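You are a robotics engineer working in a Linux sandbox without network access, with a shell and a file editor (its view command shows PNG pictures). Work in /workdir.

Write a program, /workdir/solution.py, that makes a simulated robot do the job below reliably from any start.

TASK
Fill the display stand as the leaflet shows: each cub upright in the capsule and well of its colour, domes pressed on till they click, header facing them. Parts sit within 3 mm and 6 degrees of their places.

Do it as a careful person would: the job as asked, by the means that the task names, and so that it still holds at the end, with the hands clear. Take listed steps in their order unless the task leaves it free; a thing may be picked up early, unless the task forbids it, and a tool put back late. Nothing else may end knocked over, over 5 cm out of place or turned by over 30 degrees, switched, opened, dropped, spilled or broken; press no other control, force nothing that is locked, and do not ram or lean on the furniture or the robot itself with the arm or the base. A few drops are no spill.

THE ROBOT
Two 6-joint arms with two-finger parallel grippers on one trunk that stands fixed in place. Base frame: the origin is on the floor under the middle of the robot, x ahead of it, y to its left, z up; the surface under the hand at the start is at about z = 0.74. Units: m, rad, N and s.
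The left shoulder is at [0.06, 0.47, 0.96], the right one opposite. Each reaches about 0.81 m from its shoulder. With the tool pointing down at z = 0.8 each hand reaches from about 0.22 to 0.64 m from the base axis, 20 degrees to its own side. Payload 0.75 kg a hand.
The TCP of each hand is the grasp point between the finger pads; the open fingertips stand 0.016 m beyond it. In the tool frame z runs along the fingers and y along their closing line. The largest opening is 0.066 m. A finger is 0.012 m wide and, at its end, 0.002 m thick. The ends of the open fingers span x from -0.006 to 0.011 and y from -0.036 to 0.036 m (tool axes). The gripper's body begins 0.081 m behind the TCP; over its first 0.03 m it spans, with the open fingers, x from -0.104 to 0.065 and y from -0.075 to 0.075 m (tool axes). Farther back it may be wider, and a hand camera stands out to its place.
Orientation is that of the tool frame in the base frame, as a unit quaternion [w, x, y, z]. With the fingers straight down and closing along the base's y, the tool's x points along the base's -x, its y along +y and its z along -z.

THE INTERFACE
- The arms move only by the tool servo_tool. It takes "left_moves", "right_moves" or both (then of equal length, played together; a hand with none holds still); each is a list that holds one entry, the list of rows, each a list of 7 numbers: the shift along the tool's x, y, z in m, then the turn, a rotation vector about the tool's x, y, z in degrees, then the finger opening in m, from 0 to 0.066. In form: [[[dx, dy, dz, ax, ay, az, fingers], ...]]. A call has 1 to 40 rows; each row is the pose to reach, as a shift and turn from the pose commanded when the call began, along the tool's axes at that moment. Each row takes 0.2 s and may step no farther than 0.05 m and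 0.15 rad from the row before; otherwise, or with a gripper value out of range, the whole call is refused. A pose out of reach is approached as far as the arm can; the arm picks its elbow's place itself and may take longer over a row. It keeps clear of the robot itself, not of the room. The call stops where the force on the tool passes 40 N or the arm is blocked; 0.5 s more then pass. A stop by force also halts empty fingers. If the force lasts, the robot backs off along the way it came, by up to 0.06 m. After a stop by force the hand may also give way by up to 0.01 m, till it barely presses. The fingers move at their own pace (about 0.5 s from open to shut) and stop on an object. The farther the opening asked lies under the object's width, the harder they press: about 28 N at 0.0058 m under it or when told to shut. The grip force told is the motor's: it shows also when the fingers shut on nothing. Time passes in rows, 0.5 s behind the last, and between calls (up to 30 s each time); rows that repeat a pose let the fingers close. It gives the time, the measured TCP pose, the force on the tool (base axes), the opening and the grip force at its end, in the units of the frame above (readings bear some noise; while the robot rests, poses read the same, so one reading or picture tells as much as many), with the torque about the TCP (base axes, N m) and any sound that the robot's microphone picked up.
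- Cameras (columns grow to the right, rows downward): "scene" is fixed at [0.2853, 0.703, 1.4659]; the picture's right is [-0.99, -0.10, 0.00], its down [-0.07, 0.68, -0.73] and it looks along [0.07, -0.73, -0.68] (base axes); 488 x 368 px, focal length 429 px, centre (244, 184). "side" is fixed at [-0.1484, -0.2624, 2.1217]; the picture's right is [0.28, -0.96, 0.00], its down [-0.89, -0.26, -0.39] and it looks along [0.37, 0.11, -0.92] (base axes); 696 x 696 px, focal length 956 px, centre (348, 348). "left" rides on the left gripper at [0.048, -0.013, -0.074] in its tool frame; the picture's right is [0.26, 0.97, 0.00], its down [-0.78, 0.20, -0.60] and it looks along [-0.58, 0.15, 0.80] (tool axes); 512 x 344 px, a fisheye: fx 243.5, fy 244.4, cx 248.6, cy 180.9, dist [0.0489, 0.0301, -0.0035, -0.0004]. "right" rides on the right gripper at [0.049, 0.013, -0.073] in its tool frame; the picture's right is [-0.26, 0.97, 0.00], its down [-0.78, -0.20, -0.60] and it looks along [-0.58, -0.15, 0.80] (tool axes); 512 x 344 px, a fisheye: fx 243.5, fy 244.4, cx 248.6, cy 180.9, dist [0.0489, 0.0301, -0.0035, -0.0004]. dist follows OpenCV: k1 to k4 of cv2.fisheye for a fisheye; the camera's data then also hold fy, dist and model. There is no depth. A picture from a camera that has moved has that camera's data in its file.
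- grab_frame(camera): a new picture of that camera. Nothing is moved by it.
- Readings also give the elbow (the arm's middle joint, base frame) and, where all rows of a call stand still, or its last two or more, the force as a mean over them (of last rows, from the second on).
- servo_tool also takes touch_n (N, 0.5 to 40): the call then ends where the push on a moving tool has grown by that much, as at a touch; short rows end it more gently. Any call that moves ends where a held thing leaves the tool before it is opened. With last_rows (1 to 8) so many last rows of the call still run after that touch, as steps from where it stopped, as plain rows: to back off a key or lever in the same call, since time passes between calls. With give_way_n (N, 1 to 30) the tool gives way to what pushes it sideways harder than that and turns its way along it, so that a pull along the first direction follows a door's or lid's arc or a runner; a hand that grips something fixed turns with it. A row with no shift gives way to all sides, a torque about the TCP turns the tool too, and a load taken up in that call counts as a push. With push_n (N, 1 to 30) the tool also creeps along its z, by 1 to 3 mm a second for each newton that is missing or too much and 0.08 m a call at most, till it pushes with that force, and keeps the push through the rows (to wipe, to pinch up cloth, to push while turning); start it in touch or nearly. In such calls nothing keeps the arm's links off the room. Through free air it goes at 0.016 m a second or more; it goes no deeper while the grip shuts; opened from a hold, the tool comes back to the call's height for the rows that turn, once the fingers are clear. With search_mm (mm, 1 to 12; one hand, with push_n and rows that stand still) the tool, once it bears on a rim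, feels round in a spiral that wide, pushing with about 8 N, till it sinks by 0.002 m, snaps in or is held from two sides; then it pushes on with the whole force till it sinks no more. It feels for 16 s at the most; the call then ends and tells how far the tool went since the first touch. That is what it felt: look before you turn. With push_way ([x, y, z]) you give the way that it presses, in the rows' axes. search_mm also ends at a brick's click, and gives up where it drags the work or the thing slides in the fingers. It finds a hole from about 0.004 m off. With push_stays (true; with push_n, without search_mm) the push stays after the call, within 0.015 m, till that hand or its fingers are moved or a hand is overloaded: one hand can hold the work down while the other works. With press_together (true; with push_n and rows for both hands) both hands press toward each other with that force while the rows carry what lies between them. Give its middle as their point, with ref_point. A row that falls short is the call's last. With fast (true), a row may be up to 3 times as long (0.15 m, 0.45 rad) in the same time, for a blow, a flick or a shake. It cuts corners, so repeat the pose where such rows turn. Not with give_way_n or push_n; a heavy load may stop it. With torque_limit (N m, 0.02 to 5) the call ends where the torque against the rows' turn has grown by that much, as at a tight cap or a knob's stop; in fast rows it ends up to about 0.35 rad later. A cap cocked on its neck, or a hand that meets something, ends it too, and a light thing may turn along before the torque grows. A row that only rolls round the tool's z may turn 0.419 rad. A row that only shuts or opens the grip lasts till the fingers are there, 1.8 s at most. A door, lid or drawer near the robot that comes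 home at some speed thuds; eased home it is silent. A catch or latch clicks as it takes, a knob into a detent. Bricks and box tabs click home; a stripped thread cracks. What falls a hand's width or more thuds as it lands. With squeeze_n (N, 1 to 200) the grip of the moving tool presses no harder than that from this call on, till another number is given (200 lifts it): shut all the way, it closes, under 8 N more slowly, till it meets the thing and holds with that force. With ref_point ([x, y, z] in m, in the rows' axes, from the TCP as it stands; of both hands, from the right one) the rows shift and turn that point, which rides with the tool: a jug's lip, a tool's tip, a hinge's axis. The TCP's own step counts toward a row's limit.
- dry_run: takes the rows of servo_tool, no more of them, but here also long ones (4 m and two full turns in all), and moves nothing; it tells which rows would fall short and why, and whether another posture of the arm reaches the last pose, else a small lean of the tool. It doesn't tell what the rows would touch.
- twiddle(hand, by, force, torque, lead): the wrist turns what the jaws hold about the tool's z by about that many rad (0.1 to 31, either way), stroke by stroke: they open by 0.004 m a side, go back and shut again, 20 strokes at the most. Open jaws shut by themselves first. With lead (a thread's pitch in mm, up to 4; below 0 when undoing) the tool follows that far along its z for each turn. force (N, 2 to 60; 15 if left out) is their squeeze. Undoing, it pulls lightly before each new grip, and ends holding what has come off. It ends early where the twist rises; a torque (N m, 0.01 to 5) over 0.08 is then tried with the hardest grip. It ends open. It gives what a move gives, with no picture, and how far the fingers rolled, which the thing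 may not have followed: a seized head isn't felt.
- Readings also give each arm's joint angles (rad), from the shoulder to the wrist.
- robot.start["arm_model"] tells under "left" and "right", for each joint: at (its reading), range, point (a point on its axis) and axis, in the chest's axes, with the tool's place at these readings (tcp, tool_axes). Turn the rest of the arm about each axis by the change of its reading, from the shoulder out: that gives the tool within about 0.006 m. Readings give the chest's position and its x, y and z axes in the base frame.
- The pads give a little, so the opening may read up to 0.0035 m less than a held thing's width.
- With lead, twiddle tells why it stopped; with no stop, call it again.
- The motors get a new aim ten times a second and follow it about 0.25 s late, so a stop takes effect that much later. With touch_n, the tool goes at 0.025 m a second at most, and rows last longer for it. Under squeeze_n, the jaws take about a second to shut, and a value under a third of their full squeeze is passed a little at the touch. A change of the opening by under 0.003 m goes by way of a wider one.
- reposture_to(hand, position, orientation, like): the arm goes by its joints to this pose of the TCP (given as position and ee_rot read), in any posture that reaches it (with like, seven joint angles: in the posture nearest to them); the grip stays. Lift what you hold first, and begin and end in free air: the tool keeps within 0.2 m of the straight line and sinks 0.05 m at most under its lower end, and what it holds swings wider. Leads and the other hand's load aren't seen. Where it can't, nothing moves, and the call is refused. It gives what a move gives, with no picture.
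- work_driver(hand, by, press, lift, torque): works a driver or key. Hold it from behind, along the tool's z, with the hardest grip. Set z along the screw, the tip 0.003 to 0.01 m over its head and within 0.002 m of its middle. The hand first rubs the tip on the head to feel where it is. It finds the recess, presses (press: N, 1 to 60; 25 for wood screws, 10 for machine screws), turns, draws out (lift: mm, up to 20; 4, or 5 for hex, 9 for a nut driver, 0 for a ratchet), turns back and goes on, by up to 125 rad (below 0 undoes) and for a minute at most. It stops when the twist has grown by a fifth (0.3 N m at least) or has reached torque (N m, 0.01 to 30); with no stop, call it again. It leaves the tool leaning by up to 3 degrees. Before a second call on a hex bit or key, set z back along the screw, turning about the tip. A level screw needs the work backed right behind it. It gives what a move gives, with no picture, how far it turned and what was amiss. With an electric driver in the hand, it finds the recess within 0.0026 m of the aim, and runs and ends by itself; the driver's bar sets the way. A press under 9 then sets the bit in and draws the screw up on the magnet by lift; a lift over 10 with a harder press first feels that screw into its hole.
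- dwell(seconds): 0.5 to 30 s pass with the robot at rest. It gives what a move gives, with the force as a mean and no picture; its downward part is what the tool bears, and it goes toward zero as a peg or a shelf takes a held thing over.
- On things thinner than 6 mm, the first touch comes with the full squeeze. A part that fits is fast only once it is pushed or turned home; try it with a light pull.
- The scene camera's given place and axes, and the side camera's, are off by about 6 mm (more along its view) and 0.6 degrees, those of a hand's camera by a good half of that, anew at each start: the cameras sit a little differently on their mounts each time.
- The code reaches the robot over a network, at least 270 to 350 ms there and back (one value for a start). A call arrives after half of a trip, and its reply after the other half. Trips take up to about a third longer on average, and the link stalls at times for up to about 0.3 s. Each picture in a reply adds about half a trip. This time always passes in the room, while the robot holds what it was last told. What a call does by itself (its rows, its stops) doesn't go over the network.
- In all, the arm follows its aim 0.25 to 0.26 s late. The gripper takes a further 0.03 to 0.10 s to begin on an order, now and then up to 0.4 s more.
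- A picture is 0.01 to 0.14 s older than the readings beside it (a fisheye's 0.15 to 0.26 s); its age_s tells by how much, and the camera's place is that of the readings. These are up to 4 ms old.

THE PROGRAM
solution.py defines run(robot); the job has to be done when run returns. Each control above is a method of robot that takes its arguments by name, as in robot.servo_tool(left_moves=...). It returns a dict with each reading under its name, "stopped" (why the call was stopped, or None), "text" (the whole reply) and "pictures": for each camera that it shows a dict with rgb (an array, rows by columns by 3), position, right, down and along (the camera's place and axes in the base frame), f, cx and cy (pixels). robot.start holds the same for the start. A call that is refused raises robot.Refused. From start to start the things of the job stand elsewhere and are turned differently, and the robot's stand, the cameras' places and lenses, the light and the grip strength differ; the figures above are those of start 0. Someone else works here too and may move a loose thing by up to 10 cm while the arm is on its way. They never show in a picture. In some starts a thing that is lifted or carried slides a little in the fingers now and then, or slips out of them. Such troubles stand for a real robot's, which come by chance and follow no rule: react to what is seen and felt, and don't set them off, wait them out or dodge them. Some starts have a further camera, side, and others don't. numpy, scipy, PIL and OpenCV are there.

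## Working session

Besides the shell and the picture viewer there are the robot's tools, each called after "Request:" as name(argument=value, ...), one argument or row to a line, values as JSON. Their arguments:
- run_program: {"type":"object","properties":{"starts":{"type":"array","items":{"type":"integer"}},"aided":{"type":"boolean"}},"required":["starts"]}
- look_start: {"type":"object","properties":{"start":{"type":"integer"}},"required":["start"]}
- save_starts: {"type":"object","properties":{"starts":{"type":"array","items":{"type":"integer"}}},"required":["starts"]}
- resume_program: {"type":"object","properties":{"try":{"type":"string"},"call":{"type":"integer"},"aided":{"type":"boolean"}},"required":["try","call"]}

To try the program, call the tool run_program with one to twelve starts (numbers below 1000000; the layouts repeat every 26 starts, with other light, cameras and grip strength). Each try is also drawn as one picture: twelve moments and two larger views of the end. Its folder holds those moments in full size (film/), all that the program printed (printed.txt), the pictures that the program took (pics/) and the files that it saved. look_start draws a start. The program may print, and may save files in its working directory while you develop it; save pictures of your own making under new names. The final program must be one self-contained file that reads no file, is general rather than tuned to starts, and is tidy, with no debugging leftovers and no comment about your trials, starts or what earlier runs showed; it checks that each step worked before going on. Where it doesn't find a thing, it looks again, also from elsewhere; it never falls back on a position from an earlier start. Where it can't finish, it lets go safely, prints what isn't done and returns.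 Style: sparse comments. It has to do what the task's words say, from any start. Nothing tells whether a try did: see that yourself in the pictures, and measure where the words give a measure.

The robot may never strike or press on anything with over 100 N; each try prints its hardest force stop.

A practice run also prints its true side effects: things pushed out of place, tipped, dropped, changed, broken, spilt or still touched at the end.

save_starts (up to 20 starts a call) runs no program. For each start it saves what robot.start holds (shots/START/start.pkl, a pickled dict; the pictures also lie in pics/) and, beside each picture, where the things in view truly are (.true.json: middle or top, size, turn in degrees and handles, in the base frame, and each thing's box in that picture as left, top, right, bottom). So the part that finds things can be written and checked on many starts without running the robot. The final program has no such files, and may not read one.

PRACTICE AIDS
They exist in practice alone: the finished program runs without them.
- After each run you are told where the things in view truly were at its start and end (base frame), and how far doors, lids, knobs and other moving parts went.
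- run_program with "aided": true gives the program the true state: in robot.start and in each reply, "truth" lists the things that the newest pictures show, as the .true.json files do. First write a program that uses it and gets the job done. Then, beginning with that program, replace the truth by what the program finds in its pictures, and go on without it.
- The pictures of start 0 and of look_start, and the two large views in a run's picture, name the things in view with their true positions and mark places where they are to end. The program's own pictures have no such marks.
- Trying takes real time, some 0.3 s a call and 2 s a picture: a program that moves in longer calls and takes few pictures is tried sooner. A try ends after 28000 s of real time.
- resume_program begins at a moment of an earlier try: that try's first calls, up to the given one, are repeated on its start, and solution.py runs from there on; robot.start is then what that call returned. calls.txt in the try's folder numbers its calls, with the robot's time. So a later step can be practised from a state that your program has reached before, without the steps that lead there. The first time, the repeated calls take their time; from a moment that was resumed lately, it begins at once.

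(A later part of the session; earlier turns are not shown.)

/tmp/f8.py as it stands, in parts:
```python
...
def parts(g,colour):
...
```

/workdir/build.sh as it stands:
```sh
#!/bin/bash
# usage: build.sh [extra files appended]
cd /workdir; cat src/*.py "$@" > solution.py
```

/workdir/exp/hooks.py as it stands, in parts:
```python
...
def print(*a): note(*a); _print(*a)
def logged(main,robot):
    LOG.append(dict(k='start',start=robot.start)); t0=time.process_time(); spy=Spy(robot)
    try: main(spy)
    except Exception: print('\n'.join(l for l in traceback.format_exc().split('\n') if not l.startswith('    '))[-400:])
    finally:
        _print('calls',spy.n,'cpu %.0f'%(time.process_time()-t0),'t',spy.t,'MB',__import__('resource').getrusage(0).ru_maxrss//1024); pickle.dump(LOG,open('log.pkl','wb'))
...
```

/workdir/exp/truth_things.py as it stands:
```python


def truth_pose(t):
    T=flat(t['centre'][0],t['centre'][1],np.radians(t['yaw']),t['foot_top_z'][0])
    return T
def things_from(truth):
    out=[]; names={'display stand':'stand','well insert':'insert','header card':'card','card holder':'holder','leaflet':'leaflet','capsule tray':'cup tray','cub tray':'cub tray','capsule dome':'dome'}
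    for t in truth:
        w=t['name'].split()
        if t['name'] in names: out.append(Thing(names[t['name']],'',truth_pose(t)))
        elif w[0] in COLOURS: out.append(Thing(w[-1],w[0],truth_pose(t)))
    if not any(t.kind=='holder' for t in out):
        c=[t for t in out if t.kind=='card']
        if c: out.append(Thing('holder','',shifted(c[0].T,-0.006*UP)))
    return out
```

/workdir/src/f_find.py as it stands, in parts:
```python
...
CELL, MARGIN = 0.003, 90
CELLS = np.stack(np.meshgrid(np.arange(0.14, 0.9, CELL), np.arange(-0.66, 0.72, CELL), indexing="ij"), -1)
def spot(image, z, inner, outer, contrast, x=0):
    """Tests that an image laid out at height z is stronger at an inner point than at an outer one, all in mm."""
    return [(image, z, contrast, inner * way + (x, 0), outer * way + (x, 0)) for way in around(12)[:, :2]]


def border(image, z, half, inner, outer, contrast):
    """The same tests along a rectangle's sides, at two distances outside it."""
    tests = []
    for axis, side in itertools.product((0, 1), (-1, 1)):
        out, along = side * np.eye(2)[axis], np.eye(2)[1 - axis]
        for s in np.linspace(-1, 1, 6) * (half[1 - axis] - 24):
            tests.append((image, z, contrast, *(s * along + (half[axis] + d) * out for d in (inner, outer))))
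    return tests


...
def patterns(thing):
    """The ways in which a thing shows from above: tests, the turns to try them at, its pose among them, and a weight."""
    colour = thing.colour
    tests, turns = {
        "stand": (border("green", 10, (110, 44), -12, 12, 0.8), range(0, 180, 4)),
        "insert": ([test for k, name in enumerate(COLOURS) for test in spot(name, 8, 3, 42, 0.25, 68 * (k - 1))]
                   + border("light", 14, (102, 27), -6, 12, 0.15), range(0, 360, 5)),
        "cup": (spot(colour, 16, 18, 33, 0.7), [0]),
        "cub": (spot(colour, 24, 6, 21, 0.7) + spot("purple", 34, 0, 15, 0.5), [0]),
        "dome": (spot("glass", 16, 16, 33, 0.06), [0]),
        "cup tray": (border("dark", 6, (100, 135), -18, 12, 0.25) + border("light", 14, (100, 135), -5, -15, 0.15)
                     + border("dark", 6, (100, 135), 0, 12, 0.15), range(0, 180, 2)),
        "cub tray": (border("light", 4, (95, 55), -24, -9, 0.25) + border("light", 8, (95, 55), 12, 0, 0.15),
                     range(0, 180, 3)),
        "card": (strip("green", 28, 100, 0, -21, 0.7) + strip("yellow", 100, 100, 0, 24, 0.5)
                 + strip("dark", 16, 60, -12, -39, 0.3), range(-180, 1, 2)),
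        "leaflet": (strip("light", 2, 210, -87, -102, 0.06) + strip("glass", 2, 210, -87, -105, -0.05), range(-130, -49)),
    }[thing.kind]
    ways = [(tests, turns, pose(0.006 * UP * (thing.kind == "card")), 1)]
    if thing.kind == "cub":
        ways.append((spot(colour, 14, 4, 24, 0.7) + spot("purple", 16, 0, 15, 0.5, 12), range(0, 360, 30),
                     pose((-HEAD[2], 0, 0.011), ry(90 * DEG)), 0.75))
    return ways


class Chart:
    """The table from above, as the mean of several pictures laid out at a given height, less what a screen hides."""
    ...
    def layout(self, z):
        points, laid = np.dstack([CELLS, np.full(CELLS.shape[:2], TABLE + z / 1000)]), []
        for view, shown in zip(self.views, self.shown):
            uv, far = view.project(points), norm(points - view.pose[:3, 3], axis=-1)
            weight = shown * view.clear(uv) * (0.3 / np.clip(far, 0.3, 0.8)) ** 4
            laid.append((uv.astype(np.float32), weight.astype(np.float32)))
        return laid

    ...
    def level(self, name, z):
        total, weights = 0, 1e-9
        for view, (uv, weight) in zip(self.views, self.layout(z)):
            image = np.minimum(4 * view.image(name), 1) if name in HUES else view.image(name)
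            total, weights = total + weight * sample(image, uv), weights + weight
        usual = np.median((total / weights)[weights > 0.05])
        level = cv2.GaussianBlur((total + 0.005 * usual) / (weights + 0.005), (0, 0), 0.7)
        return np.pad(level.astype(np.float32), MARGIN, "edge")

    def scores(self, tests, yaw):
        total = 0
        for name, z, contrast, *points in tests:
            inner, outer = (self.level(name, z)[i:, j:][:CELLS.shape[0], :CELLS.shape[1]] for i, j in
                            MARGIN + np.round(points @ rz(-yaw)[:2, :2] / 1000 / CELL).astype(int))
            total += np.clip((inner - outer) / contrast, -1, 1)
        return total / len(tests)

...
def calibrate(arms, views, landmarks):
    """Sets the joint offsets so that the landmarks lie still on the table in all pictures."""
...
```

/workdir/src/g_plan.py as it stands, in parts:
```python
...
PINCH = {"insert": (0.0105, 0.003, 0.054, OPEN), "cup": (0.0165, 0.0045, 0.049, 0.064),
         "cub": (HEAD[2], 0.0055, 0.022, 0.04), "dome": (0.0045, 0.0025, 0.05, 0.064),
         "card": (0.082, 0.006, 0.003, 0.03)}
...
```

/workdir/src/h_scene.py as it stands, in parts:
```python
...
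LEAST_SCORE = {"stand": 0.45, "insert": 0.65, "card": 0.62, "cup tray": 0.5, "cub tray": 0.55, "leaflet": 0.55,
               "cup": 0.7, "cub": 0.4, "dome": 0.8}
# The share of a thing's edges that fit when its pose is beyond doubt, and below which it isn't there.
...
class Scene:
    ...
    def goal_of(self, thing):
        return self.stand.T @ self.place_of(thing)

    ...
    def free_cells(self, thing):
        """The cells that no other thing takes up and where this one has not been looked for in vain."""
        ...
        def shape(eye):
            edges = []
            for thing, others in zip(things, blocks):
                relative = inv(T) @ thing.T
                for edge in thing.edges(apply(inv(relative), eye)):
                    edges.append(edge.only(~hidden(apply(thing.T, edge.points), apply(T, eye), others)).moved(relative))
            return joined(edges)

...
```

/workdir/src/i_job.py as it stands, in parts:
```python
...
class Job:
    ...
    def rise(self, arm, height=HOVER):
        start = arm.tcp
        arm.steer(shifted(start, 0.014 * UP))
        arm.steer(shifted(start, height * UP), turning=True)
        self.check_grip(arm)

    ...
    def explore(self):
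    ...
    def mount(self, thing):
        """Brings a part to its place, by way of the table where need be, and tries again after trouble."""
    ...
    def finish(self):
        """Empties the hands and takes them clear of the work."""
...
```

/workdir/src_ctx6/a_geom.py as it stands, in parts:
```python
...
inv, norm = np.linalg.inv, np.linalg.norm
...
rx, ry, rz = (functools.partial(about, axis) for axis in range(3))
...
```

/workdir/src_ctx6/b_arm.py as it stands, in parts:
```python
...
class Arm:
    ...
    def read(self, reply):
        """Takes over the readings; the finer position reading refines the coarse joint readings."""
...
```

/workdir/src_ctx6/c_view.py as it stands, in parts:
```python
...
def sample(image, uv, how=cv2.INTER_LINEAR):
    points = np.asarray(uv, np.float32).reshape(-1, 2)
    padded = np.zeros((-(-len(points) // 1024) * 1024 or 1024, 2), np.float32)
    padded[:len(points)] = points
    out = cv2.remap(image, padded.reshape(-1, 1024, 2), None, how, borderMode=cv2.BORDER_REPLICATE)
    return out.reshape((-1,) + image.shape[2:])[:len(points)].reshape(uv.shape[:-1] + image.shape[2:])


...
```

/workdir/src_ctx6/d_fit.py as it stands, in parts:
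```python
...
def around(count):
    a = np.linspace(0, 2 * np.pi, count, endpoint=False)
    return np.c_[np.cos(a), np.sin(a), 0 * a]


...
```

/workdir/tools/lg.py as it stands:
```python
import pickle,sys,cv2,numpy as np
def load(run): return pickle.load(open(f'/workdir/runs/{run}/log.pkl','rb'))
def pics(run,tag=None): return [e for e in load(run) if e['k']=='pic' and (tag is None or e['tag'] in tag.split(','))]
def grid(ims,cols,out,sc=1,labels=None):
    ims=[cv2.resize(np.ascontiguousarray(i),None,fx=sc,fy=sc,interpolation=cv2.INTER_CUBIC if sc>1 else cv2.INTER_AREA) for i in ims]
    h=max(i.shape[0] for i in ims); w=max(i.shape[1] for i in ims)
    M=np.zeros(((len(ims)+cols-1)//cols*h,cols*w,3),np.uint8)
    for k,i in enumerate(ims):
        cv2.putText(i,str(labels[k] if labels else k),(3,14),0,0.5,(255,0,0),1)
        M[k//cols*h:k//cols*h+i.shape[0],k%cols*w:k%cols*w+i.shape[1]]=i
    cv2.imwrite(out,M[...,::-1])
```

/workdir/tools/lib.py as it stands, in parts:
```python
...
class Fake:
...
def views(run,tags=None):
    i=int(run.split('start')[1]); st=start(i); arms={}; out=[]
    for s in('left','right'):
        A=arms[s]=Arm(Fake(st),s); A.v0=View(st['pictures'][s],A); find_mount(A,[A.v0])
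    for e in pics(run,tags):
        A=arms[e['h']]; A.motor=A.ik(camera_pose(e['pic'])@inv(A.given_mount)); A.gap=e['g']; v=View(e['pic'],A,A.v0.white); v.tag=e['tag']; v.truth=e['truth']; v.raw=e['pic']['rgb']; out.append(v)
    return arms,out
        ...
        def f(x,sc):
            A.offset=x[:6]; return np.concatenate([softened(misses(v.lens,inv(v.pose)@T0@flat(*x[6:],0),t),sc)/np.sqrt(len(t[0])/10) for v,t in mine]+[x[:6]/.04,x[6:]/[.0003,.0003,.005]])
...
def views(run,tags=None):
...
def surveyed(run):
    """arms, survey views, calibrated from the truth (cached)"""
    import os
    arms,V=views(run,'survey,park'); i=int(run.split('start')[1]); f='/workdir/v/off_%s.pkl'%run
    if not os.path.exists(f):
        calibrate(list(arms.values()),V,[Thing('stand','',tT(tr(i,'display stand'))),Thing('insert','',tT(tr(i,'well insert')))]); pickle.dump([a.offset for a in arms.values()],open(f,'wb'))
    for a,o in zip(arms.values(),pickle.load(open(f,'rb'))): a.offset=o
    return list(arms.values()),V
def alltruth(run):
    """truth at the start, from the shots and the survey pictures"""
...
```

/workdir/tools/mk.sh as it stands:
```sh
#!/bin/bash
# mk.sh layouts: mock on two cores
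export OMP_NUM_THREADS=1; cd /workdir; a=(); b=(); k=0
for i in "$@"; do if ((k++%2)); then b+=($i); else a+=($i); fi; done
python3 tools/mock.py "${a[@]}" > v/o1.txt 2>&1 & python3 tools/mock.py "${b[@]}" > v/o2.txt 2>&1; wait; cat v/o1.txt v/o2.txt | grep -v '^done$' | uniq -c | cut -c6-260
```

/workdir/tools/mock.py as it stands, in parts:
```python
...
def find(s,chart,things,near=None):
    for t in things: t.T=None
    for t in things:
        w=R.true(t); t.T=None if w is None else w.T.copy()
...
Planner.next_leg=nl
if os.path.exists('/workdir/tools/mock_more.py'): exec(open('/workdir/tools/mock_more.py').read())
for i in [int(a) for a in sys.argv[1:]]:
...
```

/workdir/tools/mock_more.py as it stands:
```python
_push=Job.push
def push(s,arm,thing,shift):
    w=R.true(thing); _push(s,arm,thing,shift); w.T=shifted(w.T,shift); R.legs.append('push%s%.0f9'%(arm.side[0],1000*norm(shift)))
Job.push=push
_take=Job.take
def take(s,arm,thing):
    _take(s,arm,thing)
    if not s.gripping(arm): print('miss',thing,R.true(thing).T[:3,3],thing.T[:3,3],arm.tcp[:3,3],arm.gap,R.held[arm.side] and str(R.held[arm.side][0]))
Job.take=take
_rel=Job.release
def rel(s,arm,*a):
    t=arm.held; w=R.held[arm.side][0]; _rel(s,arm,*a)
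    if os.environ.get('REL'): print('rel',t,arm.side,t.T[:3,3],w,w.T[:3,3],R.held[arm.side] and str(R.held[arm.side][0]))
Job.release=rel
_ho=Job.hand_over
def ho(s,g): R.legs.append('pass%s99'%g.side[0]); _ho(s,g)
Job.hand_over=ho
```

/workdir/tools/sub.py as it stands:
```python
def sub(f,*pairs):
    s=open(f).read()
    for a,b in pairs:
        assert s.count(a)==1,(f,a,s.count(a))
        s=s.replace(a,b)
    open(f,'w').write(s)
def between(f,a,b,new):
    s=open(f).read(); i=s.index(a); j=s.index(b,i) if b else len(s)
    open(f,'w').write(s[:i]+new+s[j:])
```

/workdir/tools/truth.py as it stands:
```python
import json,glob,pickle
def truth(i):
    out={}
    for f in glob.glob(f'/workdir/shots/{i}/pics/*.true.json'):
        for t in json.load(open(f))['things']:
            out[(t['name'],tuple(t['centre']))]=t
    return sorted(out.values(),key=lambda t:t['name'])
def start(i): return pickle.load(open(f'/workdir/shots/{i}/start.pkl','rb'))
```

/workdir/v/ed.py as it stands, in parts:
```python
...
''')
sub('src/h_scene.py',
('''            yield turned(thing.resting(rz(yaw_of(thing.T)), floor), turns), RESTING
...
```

View /workdir/v/a.png

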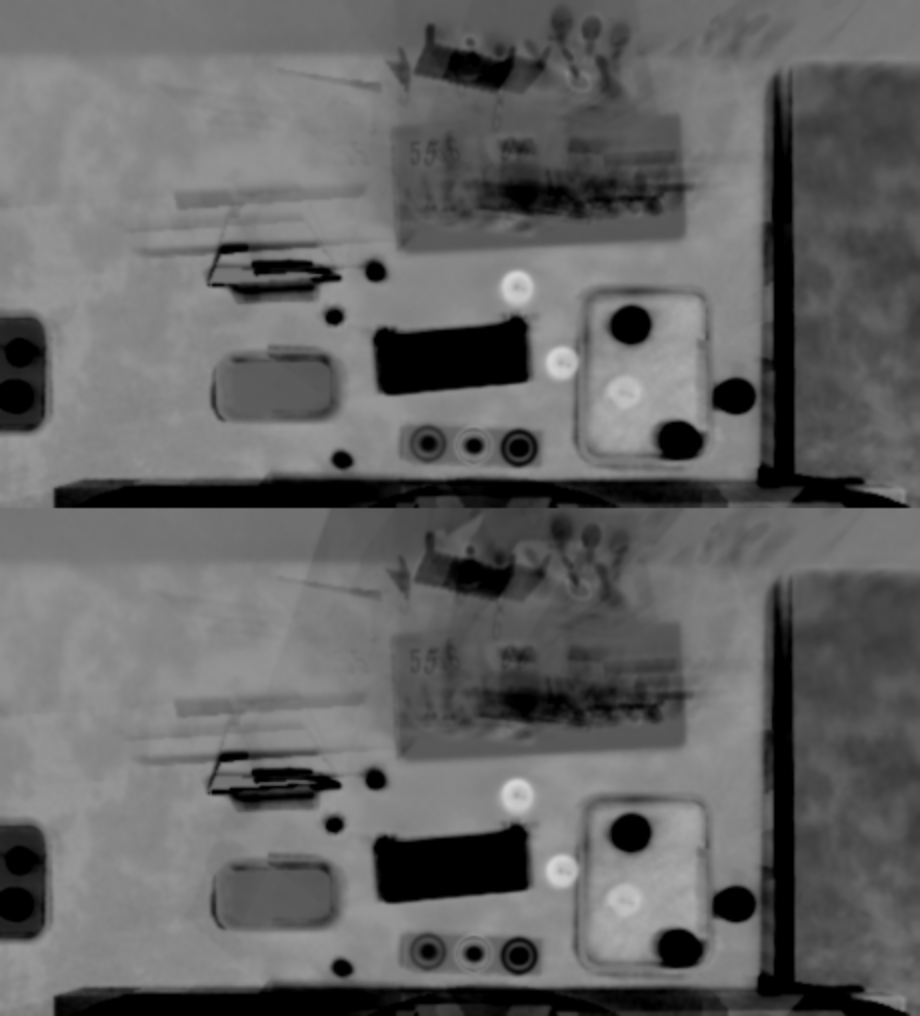

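```bash
cd /workdir && export OMP_NUM_THREADS=1 && cat > /tmp/dm.py <<'E'
exec(open('/workdir/tools/lib.py').read())
exec(open('/workdir/exp/truth_things.py').read())
for run in sys.argv[1:]:
    L=load(run); arms,V=views(run,'survey'); V=V[:18]; P=[e for e in L if e['k']=='pic']
    if len(P)<20: continue
    e=[e for e in P if e['tag']!='survey'] or P[-1:]
    for h in arms: arms[h].offset=([x for x in P[18:] if x['h']==h] or [{'off':np.zeros(6)}])[0]['off']
    S=Scene()
    for t,s in zip(S.things,e[0]['state']): t.T=s[2] if t.kind!='dome' else None
    c=Chart(V,S.card if S.card.T is not None else None); free=S.free_cells(S.domes[0]); D=[t['centre'][:2] for t in alltruth(run) if t['name']=='capsule dome']
    far=np.all([norm(CELLS-d,axis=-1)>.035 for d in D],0)&free; out=[]
    for tests in (spot("glass",16,16,33,.06),spot("glass",16,16,33,.04),spot("light",16,16,33,.12)):
        sc=cv2.GaussianBlur(c.scores(tests,0),(0,0),1); k=np.where(far,sc,-1).argmax()
        out.append(' '.join('%.2f'%sc[norm(CELLS-d,axis=-1)<.014].max() for d in D)+' F %.2f(%.2f,%.2f)'%(sc.ravel()[k],*CELLS.reshape(-1,2)[k]))
    print(run[1:3],run[9:].ljust(2),' | '.join(out),flush=True)
E
(python /tmp/dm.py 029_start0 029_start13 029_start20 029_start22 028_start7 028_start9 $(ls runs | grep -E '^02[456]' | awk -F'start' '!s[$2]++' | head -4) > v/o1.txt 2>&1 & python /tmp/dm.py 029_start17 029_start25 027_start16 027_start23 027_start8 $(ls runs | grep -E '^02[456]' | awk -F'start' '!s[$2]++' | tail -n +5) > v/o2.txt 2>&1; wait; cat v/o1.txt v/o2.txt)
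```

```text
29 0  0.99 0.97 0.99 F 0.79(0.46,0.65) | 1.00 0.99 1.00 F 0.88(0.46,0.65) | 0.16 0.79 0.49 F 0.72(0.44,0.17)
29 13 0.99 1.00 0.90 F 0.79(0.19,-0.15) | 1.00 1.00 0.99 F 0.86(0.47,0.65) | 0.21 0.03 0.43 F 0.74(0.19,-0.14)
29 20 0.99 1.00 0.97 F 0.81(0.20,0.33) | 1.00 1.00 0.99 F 0.88(0.19,-0.17) | 0.58 -0.18 0.42 F 0.77(0.49,-0.16)
29 22 0.99 0.99 0.91 F 0.80(0.56,0.27) | 1.00 1.00 0.99 F 0.84(0.56,0.27) | 0.07 0.77 0.30 F 0.81(0.19,-0.31)
28 7  0.99 0.97 0.95 F 0.81(0.47,0.60) | 1.00 0.99 0.99 F 0.89(0.47,0.60) | -0.11 0.71 0.65 F 0.79(0.43,0.23)
28 9  0.99 1.00 0.98 F 0.83(0.52,0.65) | 1.00 1.00 0.99 F 0.90(0.52,0.65) | 0.30 0.44 -0.08 F 0.82(0.29,-0.49)
24 1  0.98 0.99 0.97 F 0.76(0.44,0.38) | 0.99 1.00 0.99 F 0.81(0.44,0.38) | 0.89 0.33 0.92 F 0.81(0.86,0.13)
24 3  0.99 0.99 0.96 F 0.89(0.19,-0.39) | 1.00 1.00 0.99 F 0.93(0.19,-0.39) | 0.19 0.32 0.73 F 0.90(0.30,-0.26)
24 4  0.99 0.96 1.00 F 0.88(0.19,-0.31) | 1.00 1.00 1.00 F 0.90(0.19,-0.31) | -0.12 0.34 0.10 F 0.86(0.19,-0.30)
25 20 0.99 0.99 0.98 F 0.81(0.20,0.33) | 1.00 1.00 0.99 F 0.88(0.19,-0.17) | 0.59 -0.20 0.42 F 0.78(0.49,-0.16)
29 17 0.99 1.00 0.98 F 0.83(0.52,0.60) | 1.00 1.00 1.00 F 0.91(0.52,0.60) | 0.10 0.28 0.72 F 0.76(0.19,-0.53)
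29 25 1.00 0.74 0.99 F 0.71(0.50,0.36) | 1.00 0.93 1.00 F 0.73(0.50,0.36) | 0.10 0.90 -0.04 F 0.86(0.24,-0.39)
27 16 0.98 0.93 1.00 F 0.79(0.41,0.65) | 0.99 0.98 1.00 F 0.87(0.41,0.65) | 0.36 0.63 0.29 F 0.88(0.37,0.24)
27 23 0.99 0.99 0.98 F 0.88(0.19,0.00) | 1.00 1.00 1.00 F 0.94(0.56,-0.20) | 0.02 0.60 -0.17 F 0.84(0.19,0.00)
27 8  0.87 0.93 0.98 F 0.83(0.19,-0.00) | 0.97 0.98 0.99 F 0.89(0.19,-0.00) | 0.64 0.80 0.17 F 0.81(0.44,0.72)
25 5  0.99 1.00 0.96 F 0.75(0.19,0.00) | 1.00 1.00 0.99 F 0.81(0.19,0.00) | 0.15 0.32 0.89 F 0.86(0.39,0.31)
25 9  0.99 1.00 0.98 F 0.82(0.23,-0.14) | 1.00 1.00 0.99 F 0.90(0.52,0.65) | 0.29 0.41 -0.10 F 0.82(0.29,-0.49)
Traceback (most recent call last):
  File "/tmp/dm.py", line 4, in <module>
    L=load(run); arms,V=views(run,'survey'); V=V[:18]; P=[e for e in L if e['k']=='pic']
  File "/workdir/tools/lg.py", line 2, in load
    def load(run): return pickle.load(open(f'/workdir/runs/{run}/log.pkl','rb'))
                                      ~~~~^^^^^^^^^^^^^^^^^^^^^^^^^^^^^^^^^^^^^
FileNotFoundError: [Errno 2] No such file or directory: '/workdir/runs/026_start25/log.pkl'
```

```bash
cd /workdir && export OMP_NUM_THREADS=1 && cat > /tmp/dm2.py <<'E'
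exec(open('/workdir/tools/lib.py').read())
exec(open('/workdir/exp/truth_things.py').read())
import os
for run in sys.argv[1:]:
    f='v/ch_%s.pkl'%run.split('start')[1]
    if os.path.exists(f) or not os.path.exists('runs/%s/log.pkl'%run): continue
    try:
        L=load(run); arms,V=views(run,'survey,park'); V=V[:18]; A=list(arms.values()); S=Scene()
        S.find(V,[S.stand,S.insert]); calibrate(A,V,[S.stand,S.insert]); S.find(V,[t for t in S.things if t.T is None and t.kind!='dome'])
    except Exception as e: print(run,e); continue
    c=Chart(V,S.card if S.card.T is not None else None); D=[t['centre'][:2] for t in alltruth(run) if t['name']=='capsule dome']
    rgb=0; W=1e-9
    for v,(uv,w) in zip(V,c.layout(16)): rgb=rgb+w[...,None]*sample(v.rgb,uv); W=W+w
    pickle.dump(dict(run=run,D=D,free=S.free_cells(S.domes[0]),glass=c.level('glass',16),light=c.level('light',16),rgb=rgb/W[...,None],W=W),open(f,'wb'))
E
(python /tmp/dm2.py 029_start0 029_start13 029_start20 029_start22 028_start7 028_start9 024_start1 024_start3 024_start4 012_start24 014_start2 > v/o1.txt 2>&1 & python /tmp/dm2.py 029_start17 029_start25 027_start16 027_start23 027_start8 025_start5 014_start11 014_start31 014_start21 015_start18 016_start15 > v/o2.txt 2>&1; wait; cat v/o1.txt v/o2.txt); python - <<'E'
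import pickle,glob,cv2,numpy as np
exec(open('/workdir/tools/lib.py').read())
rows=[]
for f in sorted(glob.glob('v/ch_*.pkl')):
    d=pickle.load(open(f,'rb')); g=d['glass'][MARGIN:-MARGIN,MARGIN:-MARGIN]; u=np.median(g[d['W']>.05]); t=[]
    for p in d['D'][:3]:
        i,j=np.unravel_index(norm(CELLS-p,axis=-1).argmin(),g.shape); a=np.clip(d['rgb'][i-18:i+18,j-18:j+18]*170,0,255); b=np.clip((g[i-18:i+18,j-18:j+18]-u)*600+128,0,255)[...,None].repeat(3,2); t+=[a,b]
    t+=[np.zeros((36,36,3))]*(6-len(t)); im=cv2.resize(np.hstack(t).astype(np.uint8),None,fx=2,fy=2); cv2.putText(im,f[5:-4],(0,12),0,.5,(255,0,0)); rows.append(im)
rows+=[rows[0]*0]*(-len(rows)%3); k=len(rows)//3
cv2.imwrite('v/a.png',np.hstack([np.vstack(rows[i*k:i*k+k]) for i in range(3)])[...,::-1])
E
```

```text
(no output)
```

View /workdir/v/a.png

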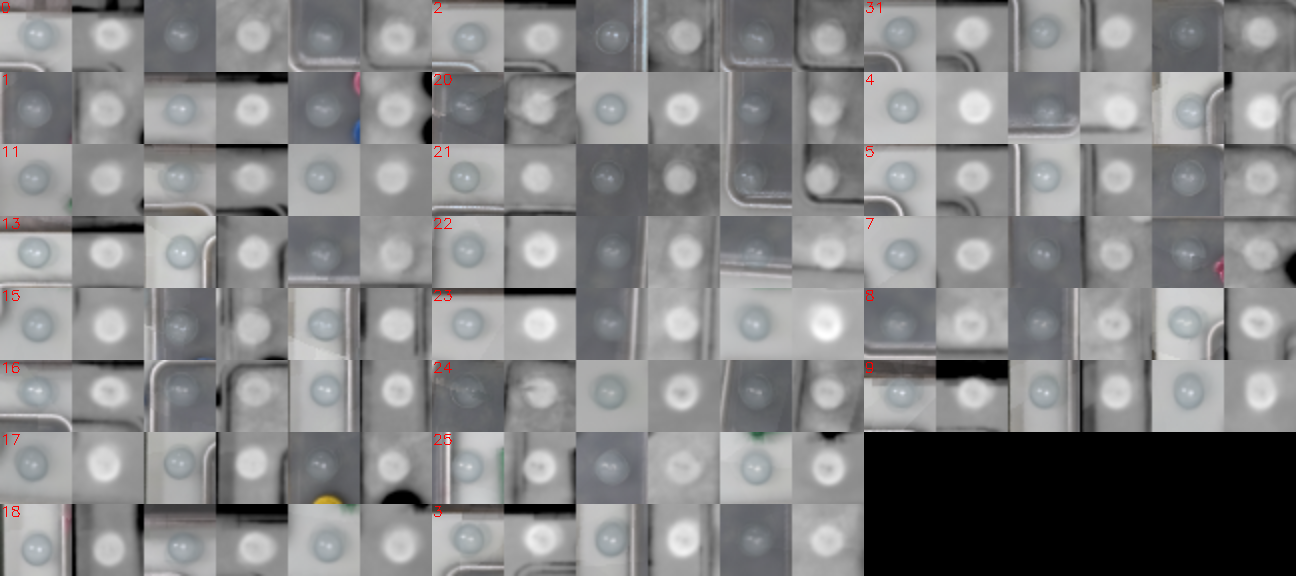

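```bash
cd /workdir && export OMP_NUM_THREADS=1 && python - <<'E'
import pickle,glob,cv2,numpy as np
exec(open('/workdir/tools/lib.py').read())
Ds=[pickle.load(open(f,'rb')) for f in sorted(glob.glob('v/ch_*.pkl'))]
def at(g,p): i,j=MARGIN+np.round(np.array(p)/3).astype(int); return g[i:,j:][:CELLS.shape[0],:CELLS.shape[1]]
for c1,c2,w,ri,ro in[(.06,.08,0,16,33),(.05,.08,1,16,33),(.04,.08,1,16,33),(.04,.06,1,16,33),(.04,.1,1,16,33),(.04,.1,.5,16,33),(.04,.1,1,15,30),(.03,.1,1,16,33)]:
    T=[];F=[]
    for d in Ds:
        g=d['glass']-np.median(d['glass'][MARGIN:-MARGIN,MARGIN:-MARGIN][d['W']>.05]); ways=around(12)[:,:2]
        s=(np.mean([np.clip((at(g,ri*a)-at(g,ro*a))/c1,-1,1) for a in ways],0)+w*np.mean([np.clip(at(g,12*a)/c2,-1,1) for a in ways],0))/(1+w)
        s=cv2.GaussianBlur(s,(0,0),1); T.append(min(s[norm(CELLS-p,axis=-1)<.016].max() for p in d['D']))
        F.append(s[np.all([norm(CELLS-p,axis=-1)>.035 for p in d['D']],0)&d['free']].max())
    T,F=np.array(T),np.array(F); print(c1,c2,w,ri,ro,'true',np.sort(T)[:4].round(2),'false',np.sort(F)[-4:].round(2),'margin',np.sort(T-F)[:4].round(2),[Ds[k]['run'][9:] for k in np.argsort(T-F)[:3]])
E
```

```text
0.06 0.08 0 16 33 true [0.74 0.87 0.9  0.91] false [0.85 0.88 0.88 0.89] margin [0.03 0.04 0.07 0.09] ['25', '8', '3']
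0.05 0.08 1 16 33 true [0.92 0.96 0.98 0.98] false [0.82 0.85 0.87 0.94] margin [0.06 0.09 0.1  0.14] ['23', '8', '25']
0.04 0.08 1 16 33 true [0.96 0.98 0.98 0.99] false [0.84 0.88 0.9  0.96] margin [0.04 0.09 0.12 0.12] ['23', '8', '3']
0.04 0.06 1 16 33 true [0.96 0.98 0.99 0.99] false [0.88 0.88 0.9  0.97] margin [0.03 0.08 0.1  0.11] ['23', '8', '16']
0.04 0.1 1 16 33 true [0.92 0.92 0.96 0.97] false [0.82 0.82 0.87 0.92] margin [0.08 0.12 0.18 0.18] ['23', '8', '4']
0.04 0.1 0.5 16 33 true [0.94 0.95 0.95 0.98] false [0.76 0.8  0.85 0.92] margin [0.07 0.13 0.2  0.22] ['23', '8', '3']
0.04 0.1 1 15 30 true [0.92 0.92 0.94 0.95] false [0.8  0.81 0.83 0.92] margin [0.06 0.12 0.18 0.19] ['23', '8', '4']
0.03 0.1 1 16 33 true [0.92 0.92 0.98 0.98] false [0.84 0.85 0.89 0.95] margin [0.05 0.1  0.14 0.15] ['23', '8', '3']
```

```bash
cd /workdir && export OMP_NUM_THREADS=1 && python - <<'E'
import pickle,glob,cv2,numpy as np
exec(open('/workdir/tools/lib.py').read())
Ds=[pickle.load(open(f,'rb')) for f in sorted(glob.glob('v/ch_*.pkl'))]
def at(g,p): i,j=MARGIN+np.round(np.array(p)/3).astype(int); return g[i:,j:][:CELLS.shape[0],:CELLS.shape[1]]
rows=[]
for d in Ds:
    g=d['glass']-np.median(d['glass'][MARGIN:-MARGIN,MARGIN:-MARGIN][d['W']>.05]); ways=around(12)[:,:2]
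    s=(np.mean([np.clip((at(g,16*a)-at(g,33*a))/.04,-1,1) for a in ways],0)+.5*np.mean([np.clip(at(g,12*a)/.1,-1,1) for a in ways],0))/1.5
    s=np.where(np.all([norm(CELLS-p,axis=-1)>.035 for p in d['D']],0)&d['free'],cv2.GaussianBlur(s,(0,0),1),-1); i,j=np.unravel_index(s.argmax(),s.shape)
    rgb=np.pad(d['rgb'],((30,30),(30,30),(0,0))); a=np.clip(rgb[i:i+60,j:j+60]*170,0,255); b=np.clip(g[i+60:i+120,j+60:j+120]*600+128,0,255)[...,None].repeat(3,2)
    im=cv2.resize(np.hstack([a,b]).astype(np.uint8),None,fx=2,fy=2); cv2.putText(im,'%s %.2f (%.2f %.2f)'%(d['run'][9:],s.max(),*CELLS[i,j]),(0,12),0,.45,(255,0,0)); rows.append((s.max(),im))
rows=[r[1] for r in sorted(rows,key=lambda r:-r[0])][:8]
cv2.imwrite('v/a.png',np.vstack([np.hstack(rows[:4]),np.hstack(rows[4:])])[...,::-1])
E
```

```text
(no output)
```

View /workdir/v/a.png

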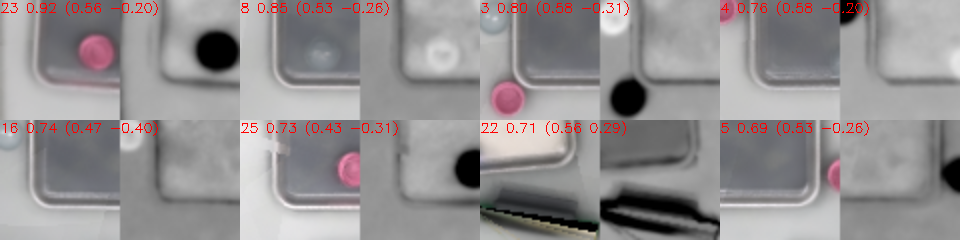

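```bash
cd /workdir && export OMP_NUM_THREADS=1 && python - <<'E'
import pickle,glob,cv2,numpy as np
exec(open('/workdir/tools/lib.py').read())
Ds=[pickle.load(open(f,'rb')) for f in sorted(glob.glob('v/ch_*.pkl'))]
def at(g,p): i,j=MARGIN+np.round(np.array(p)/3).astype(int); return g[i:,j:][:CELLS.shape[0],:CELLS.shape[1]]
ways=around(12)[:,:2]
def sp(g,ri,ro,c): return np.mean([np.clip((at(g,ri*a)-(at(g,ro*a) if ro else 0))/c,-1,1) for a in ways],0)
V={'a':lambda g,l:[(sp(g,16,33,.1)+sp(g,12,0,.1))/2,(sp(g,16,33,.04)+sp(l,12,30,.05)+sp(g,12,0,.08))/3],
'b':lambda g,l:[(sp(g,16,33,.1)+sp(g,12,0,.1))/2,(sp(g,16,33,.04)+sp(l,6,24,.05)+sp(g,12,0,.08))/3],
'c':lambda g,l:[(sp(g,16,33,.05)+sp(l,0,20,.05)+sp(g,12,0,.08))/3],
'd':lambda g,l:[(sp(g,16,33,.05)+sp(l,3,18,.06)+sp(g,12,0,.08))/3],
'e':lambda g,l:[(sp(g,16,33,.05)+sp(l,3,18,.06))/2],
'f':lambda g,l:[(sp(g,16,33,.05)+sp(l,6,21,.04)+sp(g,12,0,.08))/3],
}
for name,f in V.items():
    T=[];F=[]
    for d in Ds:
        g=d['glass']-np.median(d['glass'][MARGIN:-MARGIN,MARGIN:-MARGIN][d['W']>.05])
        s=np.max([cv2.GaussianBlur(x,(0,0),1) for x in f(g,d['light'])],0); T.append(min(s[norm(CELLS-p,axis=-1)<.016].max() for p in d['D']))
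        F.append(s[np.all([norm(CELLS-p,axis=-1)>.035 for p in d['D']],0)&d['free']].max())
    T,F=np.array(T),np.array(F); print(name,'true',np.sort(T)[:4].round(2),'false',np.sort(F)[-4:].round(2),'margin',np.sort(T-F)[:4].round(2),[Ds[k]['run'][9:] for k in np.argsort(T-F)[:3]])
E
```

```text
a true [0.89 0.91 0.91 0.92] false [0.77 0.78 0.81 0.87] margin [0.05 0.13 0.17 0.19] ['23', '4', '8']
b true [0.89 0.91 0.92 0.93] false [0.79 0.8  0.8  0.92] margin [0.01 0.14 0.16 0.18] ['23', '4', '8']
c true [0.94 0.95 0.95 0.97] false [0.78 0.78 0.79 0.89] margin [0.1  0.17 0.18 0.21] ['23', '4', '8']
d true [0.93 0.94 0.95 0.95] false [0.71 0.75 0.79 0.83] margin [0.16 0.16 0.24 0.24] ['23', '4', '22']
e true [0.9  0.9  0.92 0.94] false [0.82 0.83 0.83 0.84] margin [0.09 0.11 0.12 0.15] ['4', '8', '21']
f true [0.94 0.95 0.95 0.95] false [0.78 0.78 0.8  0.9 ] margin [0.07 0.16 0.17 0.18] ['23', '4', '8']
```

```bash
cd /workdir && export OMP_NUM_THREADS=1 && python - <<'E'
import sys; sys.path.insert(0,'tools')
from sub import *
sub('src/f_find.py',
('''def border(image''','''def above_table(image, z, radius, contrast):
    """Tests that an image is stronger round a circle than on the bare table."""
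    return [(image, z, contrast, radius * way) for way in around(12)[:, :2]]


def border(image'''),
('''(spot("glass", 16, 16, 33, 0.06), [0])''','''(spot("glass", 16, 16, 33, 0.05) + spot("light", 16, 3, 18, 0.06) + above_table("glass", 16, 12, 0.08), [0])'''),
('''cv2.GaussianBlur((total + 0.005 * usual) / (weights + 0.005), (0, 0), 0.7)''','''cv2.GaussianBlur((total - weights * usual) / (weights + 0.005), (0, 0), 0.7)'''),
('''            inner, outer = (self.level(name, z)[i:, j:][:CELLS.shape[0], :CELLS.shape[1]] for i, j in
                            MARGIN + np.round(points @ rz(-yaw)[:2, :2] / 1000 / CELL).astype(int))
            total += np.clip((inner - outer) / contrast, -1, 1)''','''            inner, *outer = (self.level(name, z)[i:, j:][:CELLS.shape[0], :CELLS.shape[1]] for i, j in
                             MARGIN + np.round(points @ rz(-yaw)[:2, :2] / 1000 / CELL).astype(int))
            total += np.clip((inner - sum(outer)) / contrast, -1, 1)'''))
sub('src/h_scene.py',('"cub": 0.4, "dome": 0.8}','"cub": 0.4, "dome": 0.7}'))
E
cat > exp/e14.py <<'E'
def work(robot):
    job=Job(robot)
    try:
        job.explore()
        for k in range(3):
            job.mount(job.scene.card); job.observer=None
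            for arm in job.arms: job.rise(arm,0.02)
    except Trouble as t: print(t)
    job.finish()
def run(robot): logged(work,robot)
E
(python tools/refind.py 029_start25 029_start17 > v/o3.txt 2>&1 &  tools/mk.sh 17 25 20 22; wait; cat v/o3.txt)
```

```text
 1 l last):
 1   File "/workdir/tools/mock.py", line 91, in <module>
 1   File "/workdir/src/i_job.py", line 495, in run
 1   File "/workdir/src/i_job.py", line 470, in mount
 1   File "/workdir/src/i_job.py", line 388, in put_in
 1   File "<string>", line 12, in rel
 1 TypeError: 'NoneType' object is not subscriptable
 1 
 1 17 n 460 slack -0.05 pcubL552 carL17 pcubL17 passl99 pcubR6 passr99 bcubL10 passl99 bcubL4 ycubL4 pdomR6 passr99 legs 19 179s 60/0 -45/10 -22/0 -22/0 -45/0 -30/0 -30/0
 1 l last):
 1   File "/workdir/tools/mock.py", line 91, in <module>
 1   File "/workdir/src/i_job.py", line 495, in run
 1   File "/workdir/src/i_job.py", line 470, in mount
 1   File "/workdir/src/i_job.py", line 388, in put_in
 1   File "<string>", line 12, in rel
 1 TypeError: 'NoneType' object is not subscriptable
 1 
 1 20 n 398 slack -0.07 pcubL7 ycubL4 carL18 passl99 legs 14 69s -30/90 -22/0 -30/0 -22/0 -22/0
 1 l last):
 1   File "/workdir/tools/mock.py", line 91, in <module>
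 1   File "/workdir/src/i_job.py", line 495, in run
 1   File "/workdir/src/i_job.py", line 470, in mount
 1   File "/workdir/src/i_job.py", line 388, in put_in
 1   File "<string>", line 12, in rel
 1 TypeError: 'NoneType' object is not subscriptable
 1 
 1 25 n 345 slack 0.16 insR937 pushr319 ycubL4 legs 13 82s -22/90 -15/90 -22/10
 1 l last):
 1   File "/workdir/tools/mock.py", line 91, in <module>
 1   File "/workdir/src/i_job.py", line 495, in run
 1   File "/workdir/src/i_job.py", line 470, in mount
 1   File "/workdir/src/i_job.py", line 388, in put_in
 1   File "<string>", line 12, in rel
 1 TypeError: 'NoneType' object is not subscriptable
 1 
 1 22 n 421 slack -0.06 insR6 ycupR6 pcubL5 bcubL5 ycubL24 ycubL4 ydomR8 ydomL4 carL27 passl99 legs 16 108s -38/80 -38/80 45/90 -38/90
029_start25 64s 
029_start17 52s yellow dome 0.98 d11
```

```bash
cd /workdir && export OMP_NUM_THREADS=1 && python - <<'E'
import sys; sys.path.insert(0,'tools')
from sub import *
sub('tools/mock_more.py',("t=arm.held; w=R.held[arm.side][0]; _rel","t=arm.held; w=(R.held[arm.side] or [0])[0]; _rel"))
open('tools/mock_more.py','a').write('''if os.environ.get('PH'): PINCH['card']=(float(os.environ['PH']),)+PINCH['card'][1:]
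if os.environ.get('CARD'):
    def run(robot):
        job=Job(robot); S=job.scene; S.find(None,S.things)
        for t in S.parts[:-1]: t.T=S.goal_of(t); t.mounted=True
        try: job.mount(S.card)
        except Trouble as t: print(t)
''')
E
for h in 0.101 0.082; do CARD=1 PH=$h tools/mk.sh $(seq 0 25) | awk '{printf "%s:", $2; for(i=7;i<=NF;i++) if($i!="legs") printf "%s ", $i; else break; printf "| "}'; echo; done
```

```text
0:| 2:| 4:carL7 passl99 | 6:| 8:| 10:| 12:| 14:| 16:carL5 passl99 | 18:| 20:carL21 passl99 | 22:carL18 passl99 | 24:| 1:| 3:| 5:carL11 passl99 | 7:carL6 passl99 | 9:carL33 passl99 | 11:| 13:carL5 passl99 | 15:| 17:carL18 passl99 | 19:| 21:| 23:| 25:| 
0:| 2:| 4:carL7 passl99 | 6:| 8:| 10:| 12:| 14:| 16:carL5 passl99 | 18:| 20:carL18 passl99 | 22:carL27 passl99 | 24:| 1:| 3:| 5:carL10 passl99 | 7:carL6 passl99 | 9:carL27 passl99 | 11:| 13:carL5 passl99 | 15:| 17:carL17 passl99 | 19:| 21:| 23:| 25:| 
```

```bash
cd /workdir && export OMP_NUM_THREADS=1 && WHY=1 CARD=1 tools/mk.sh 22 9 20 17; ./build.sh exp/hooks.py exp/e14.py; python -c "import ast;ast.parse(open('solution.py').read())"
```

```text
 1   card at [0.615 0.273 0.801] pick 0 place 0 | lean 20 slack 0.03 strain 1 fing 0 body 0 holder -24 cub tray 68
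 1 22 n 47 slack 0.05 carL27 passl99 legs 2 18s
 1   card at [0.646 0.246 0.801] pick 0 place 0 | lean 10 slack -0.02 strain 2 fing 0 body 0 holder -25 leaflet 170
 1 20 n 49 slack -0.07 carL18 passl99 legs 2 29s
 1   card at [0.643 0.186 0.801] pick 0 place 0 | lean 5 slack -0.05 strain 4 fing 0 body 0 holder -25 cub tray 118
 1 9 n 47 slack -0.07 carL27 passl99 legs 2 18s
 1   card at [0.663 0.146 0.801] pick 0 place 0 | lean -35 slack 0.02 strain 1 fing 0 body 0 holder -24 cub tray 138
 1 17 n 48 slack 0.04 carL17 passl99 legs 2 30s
```

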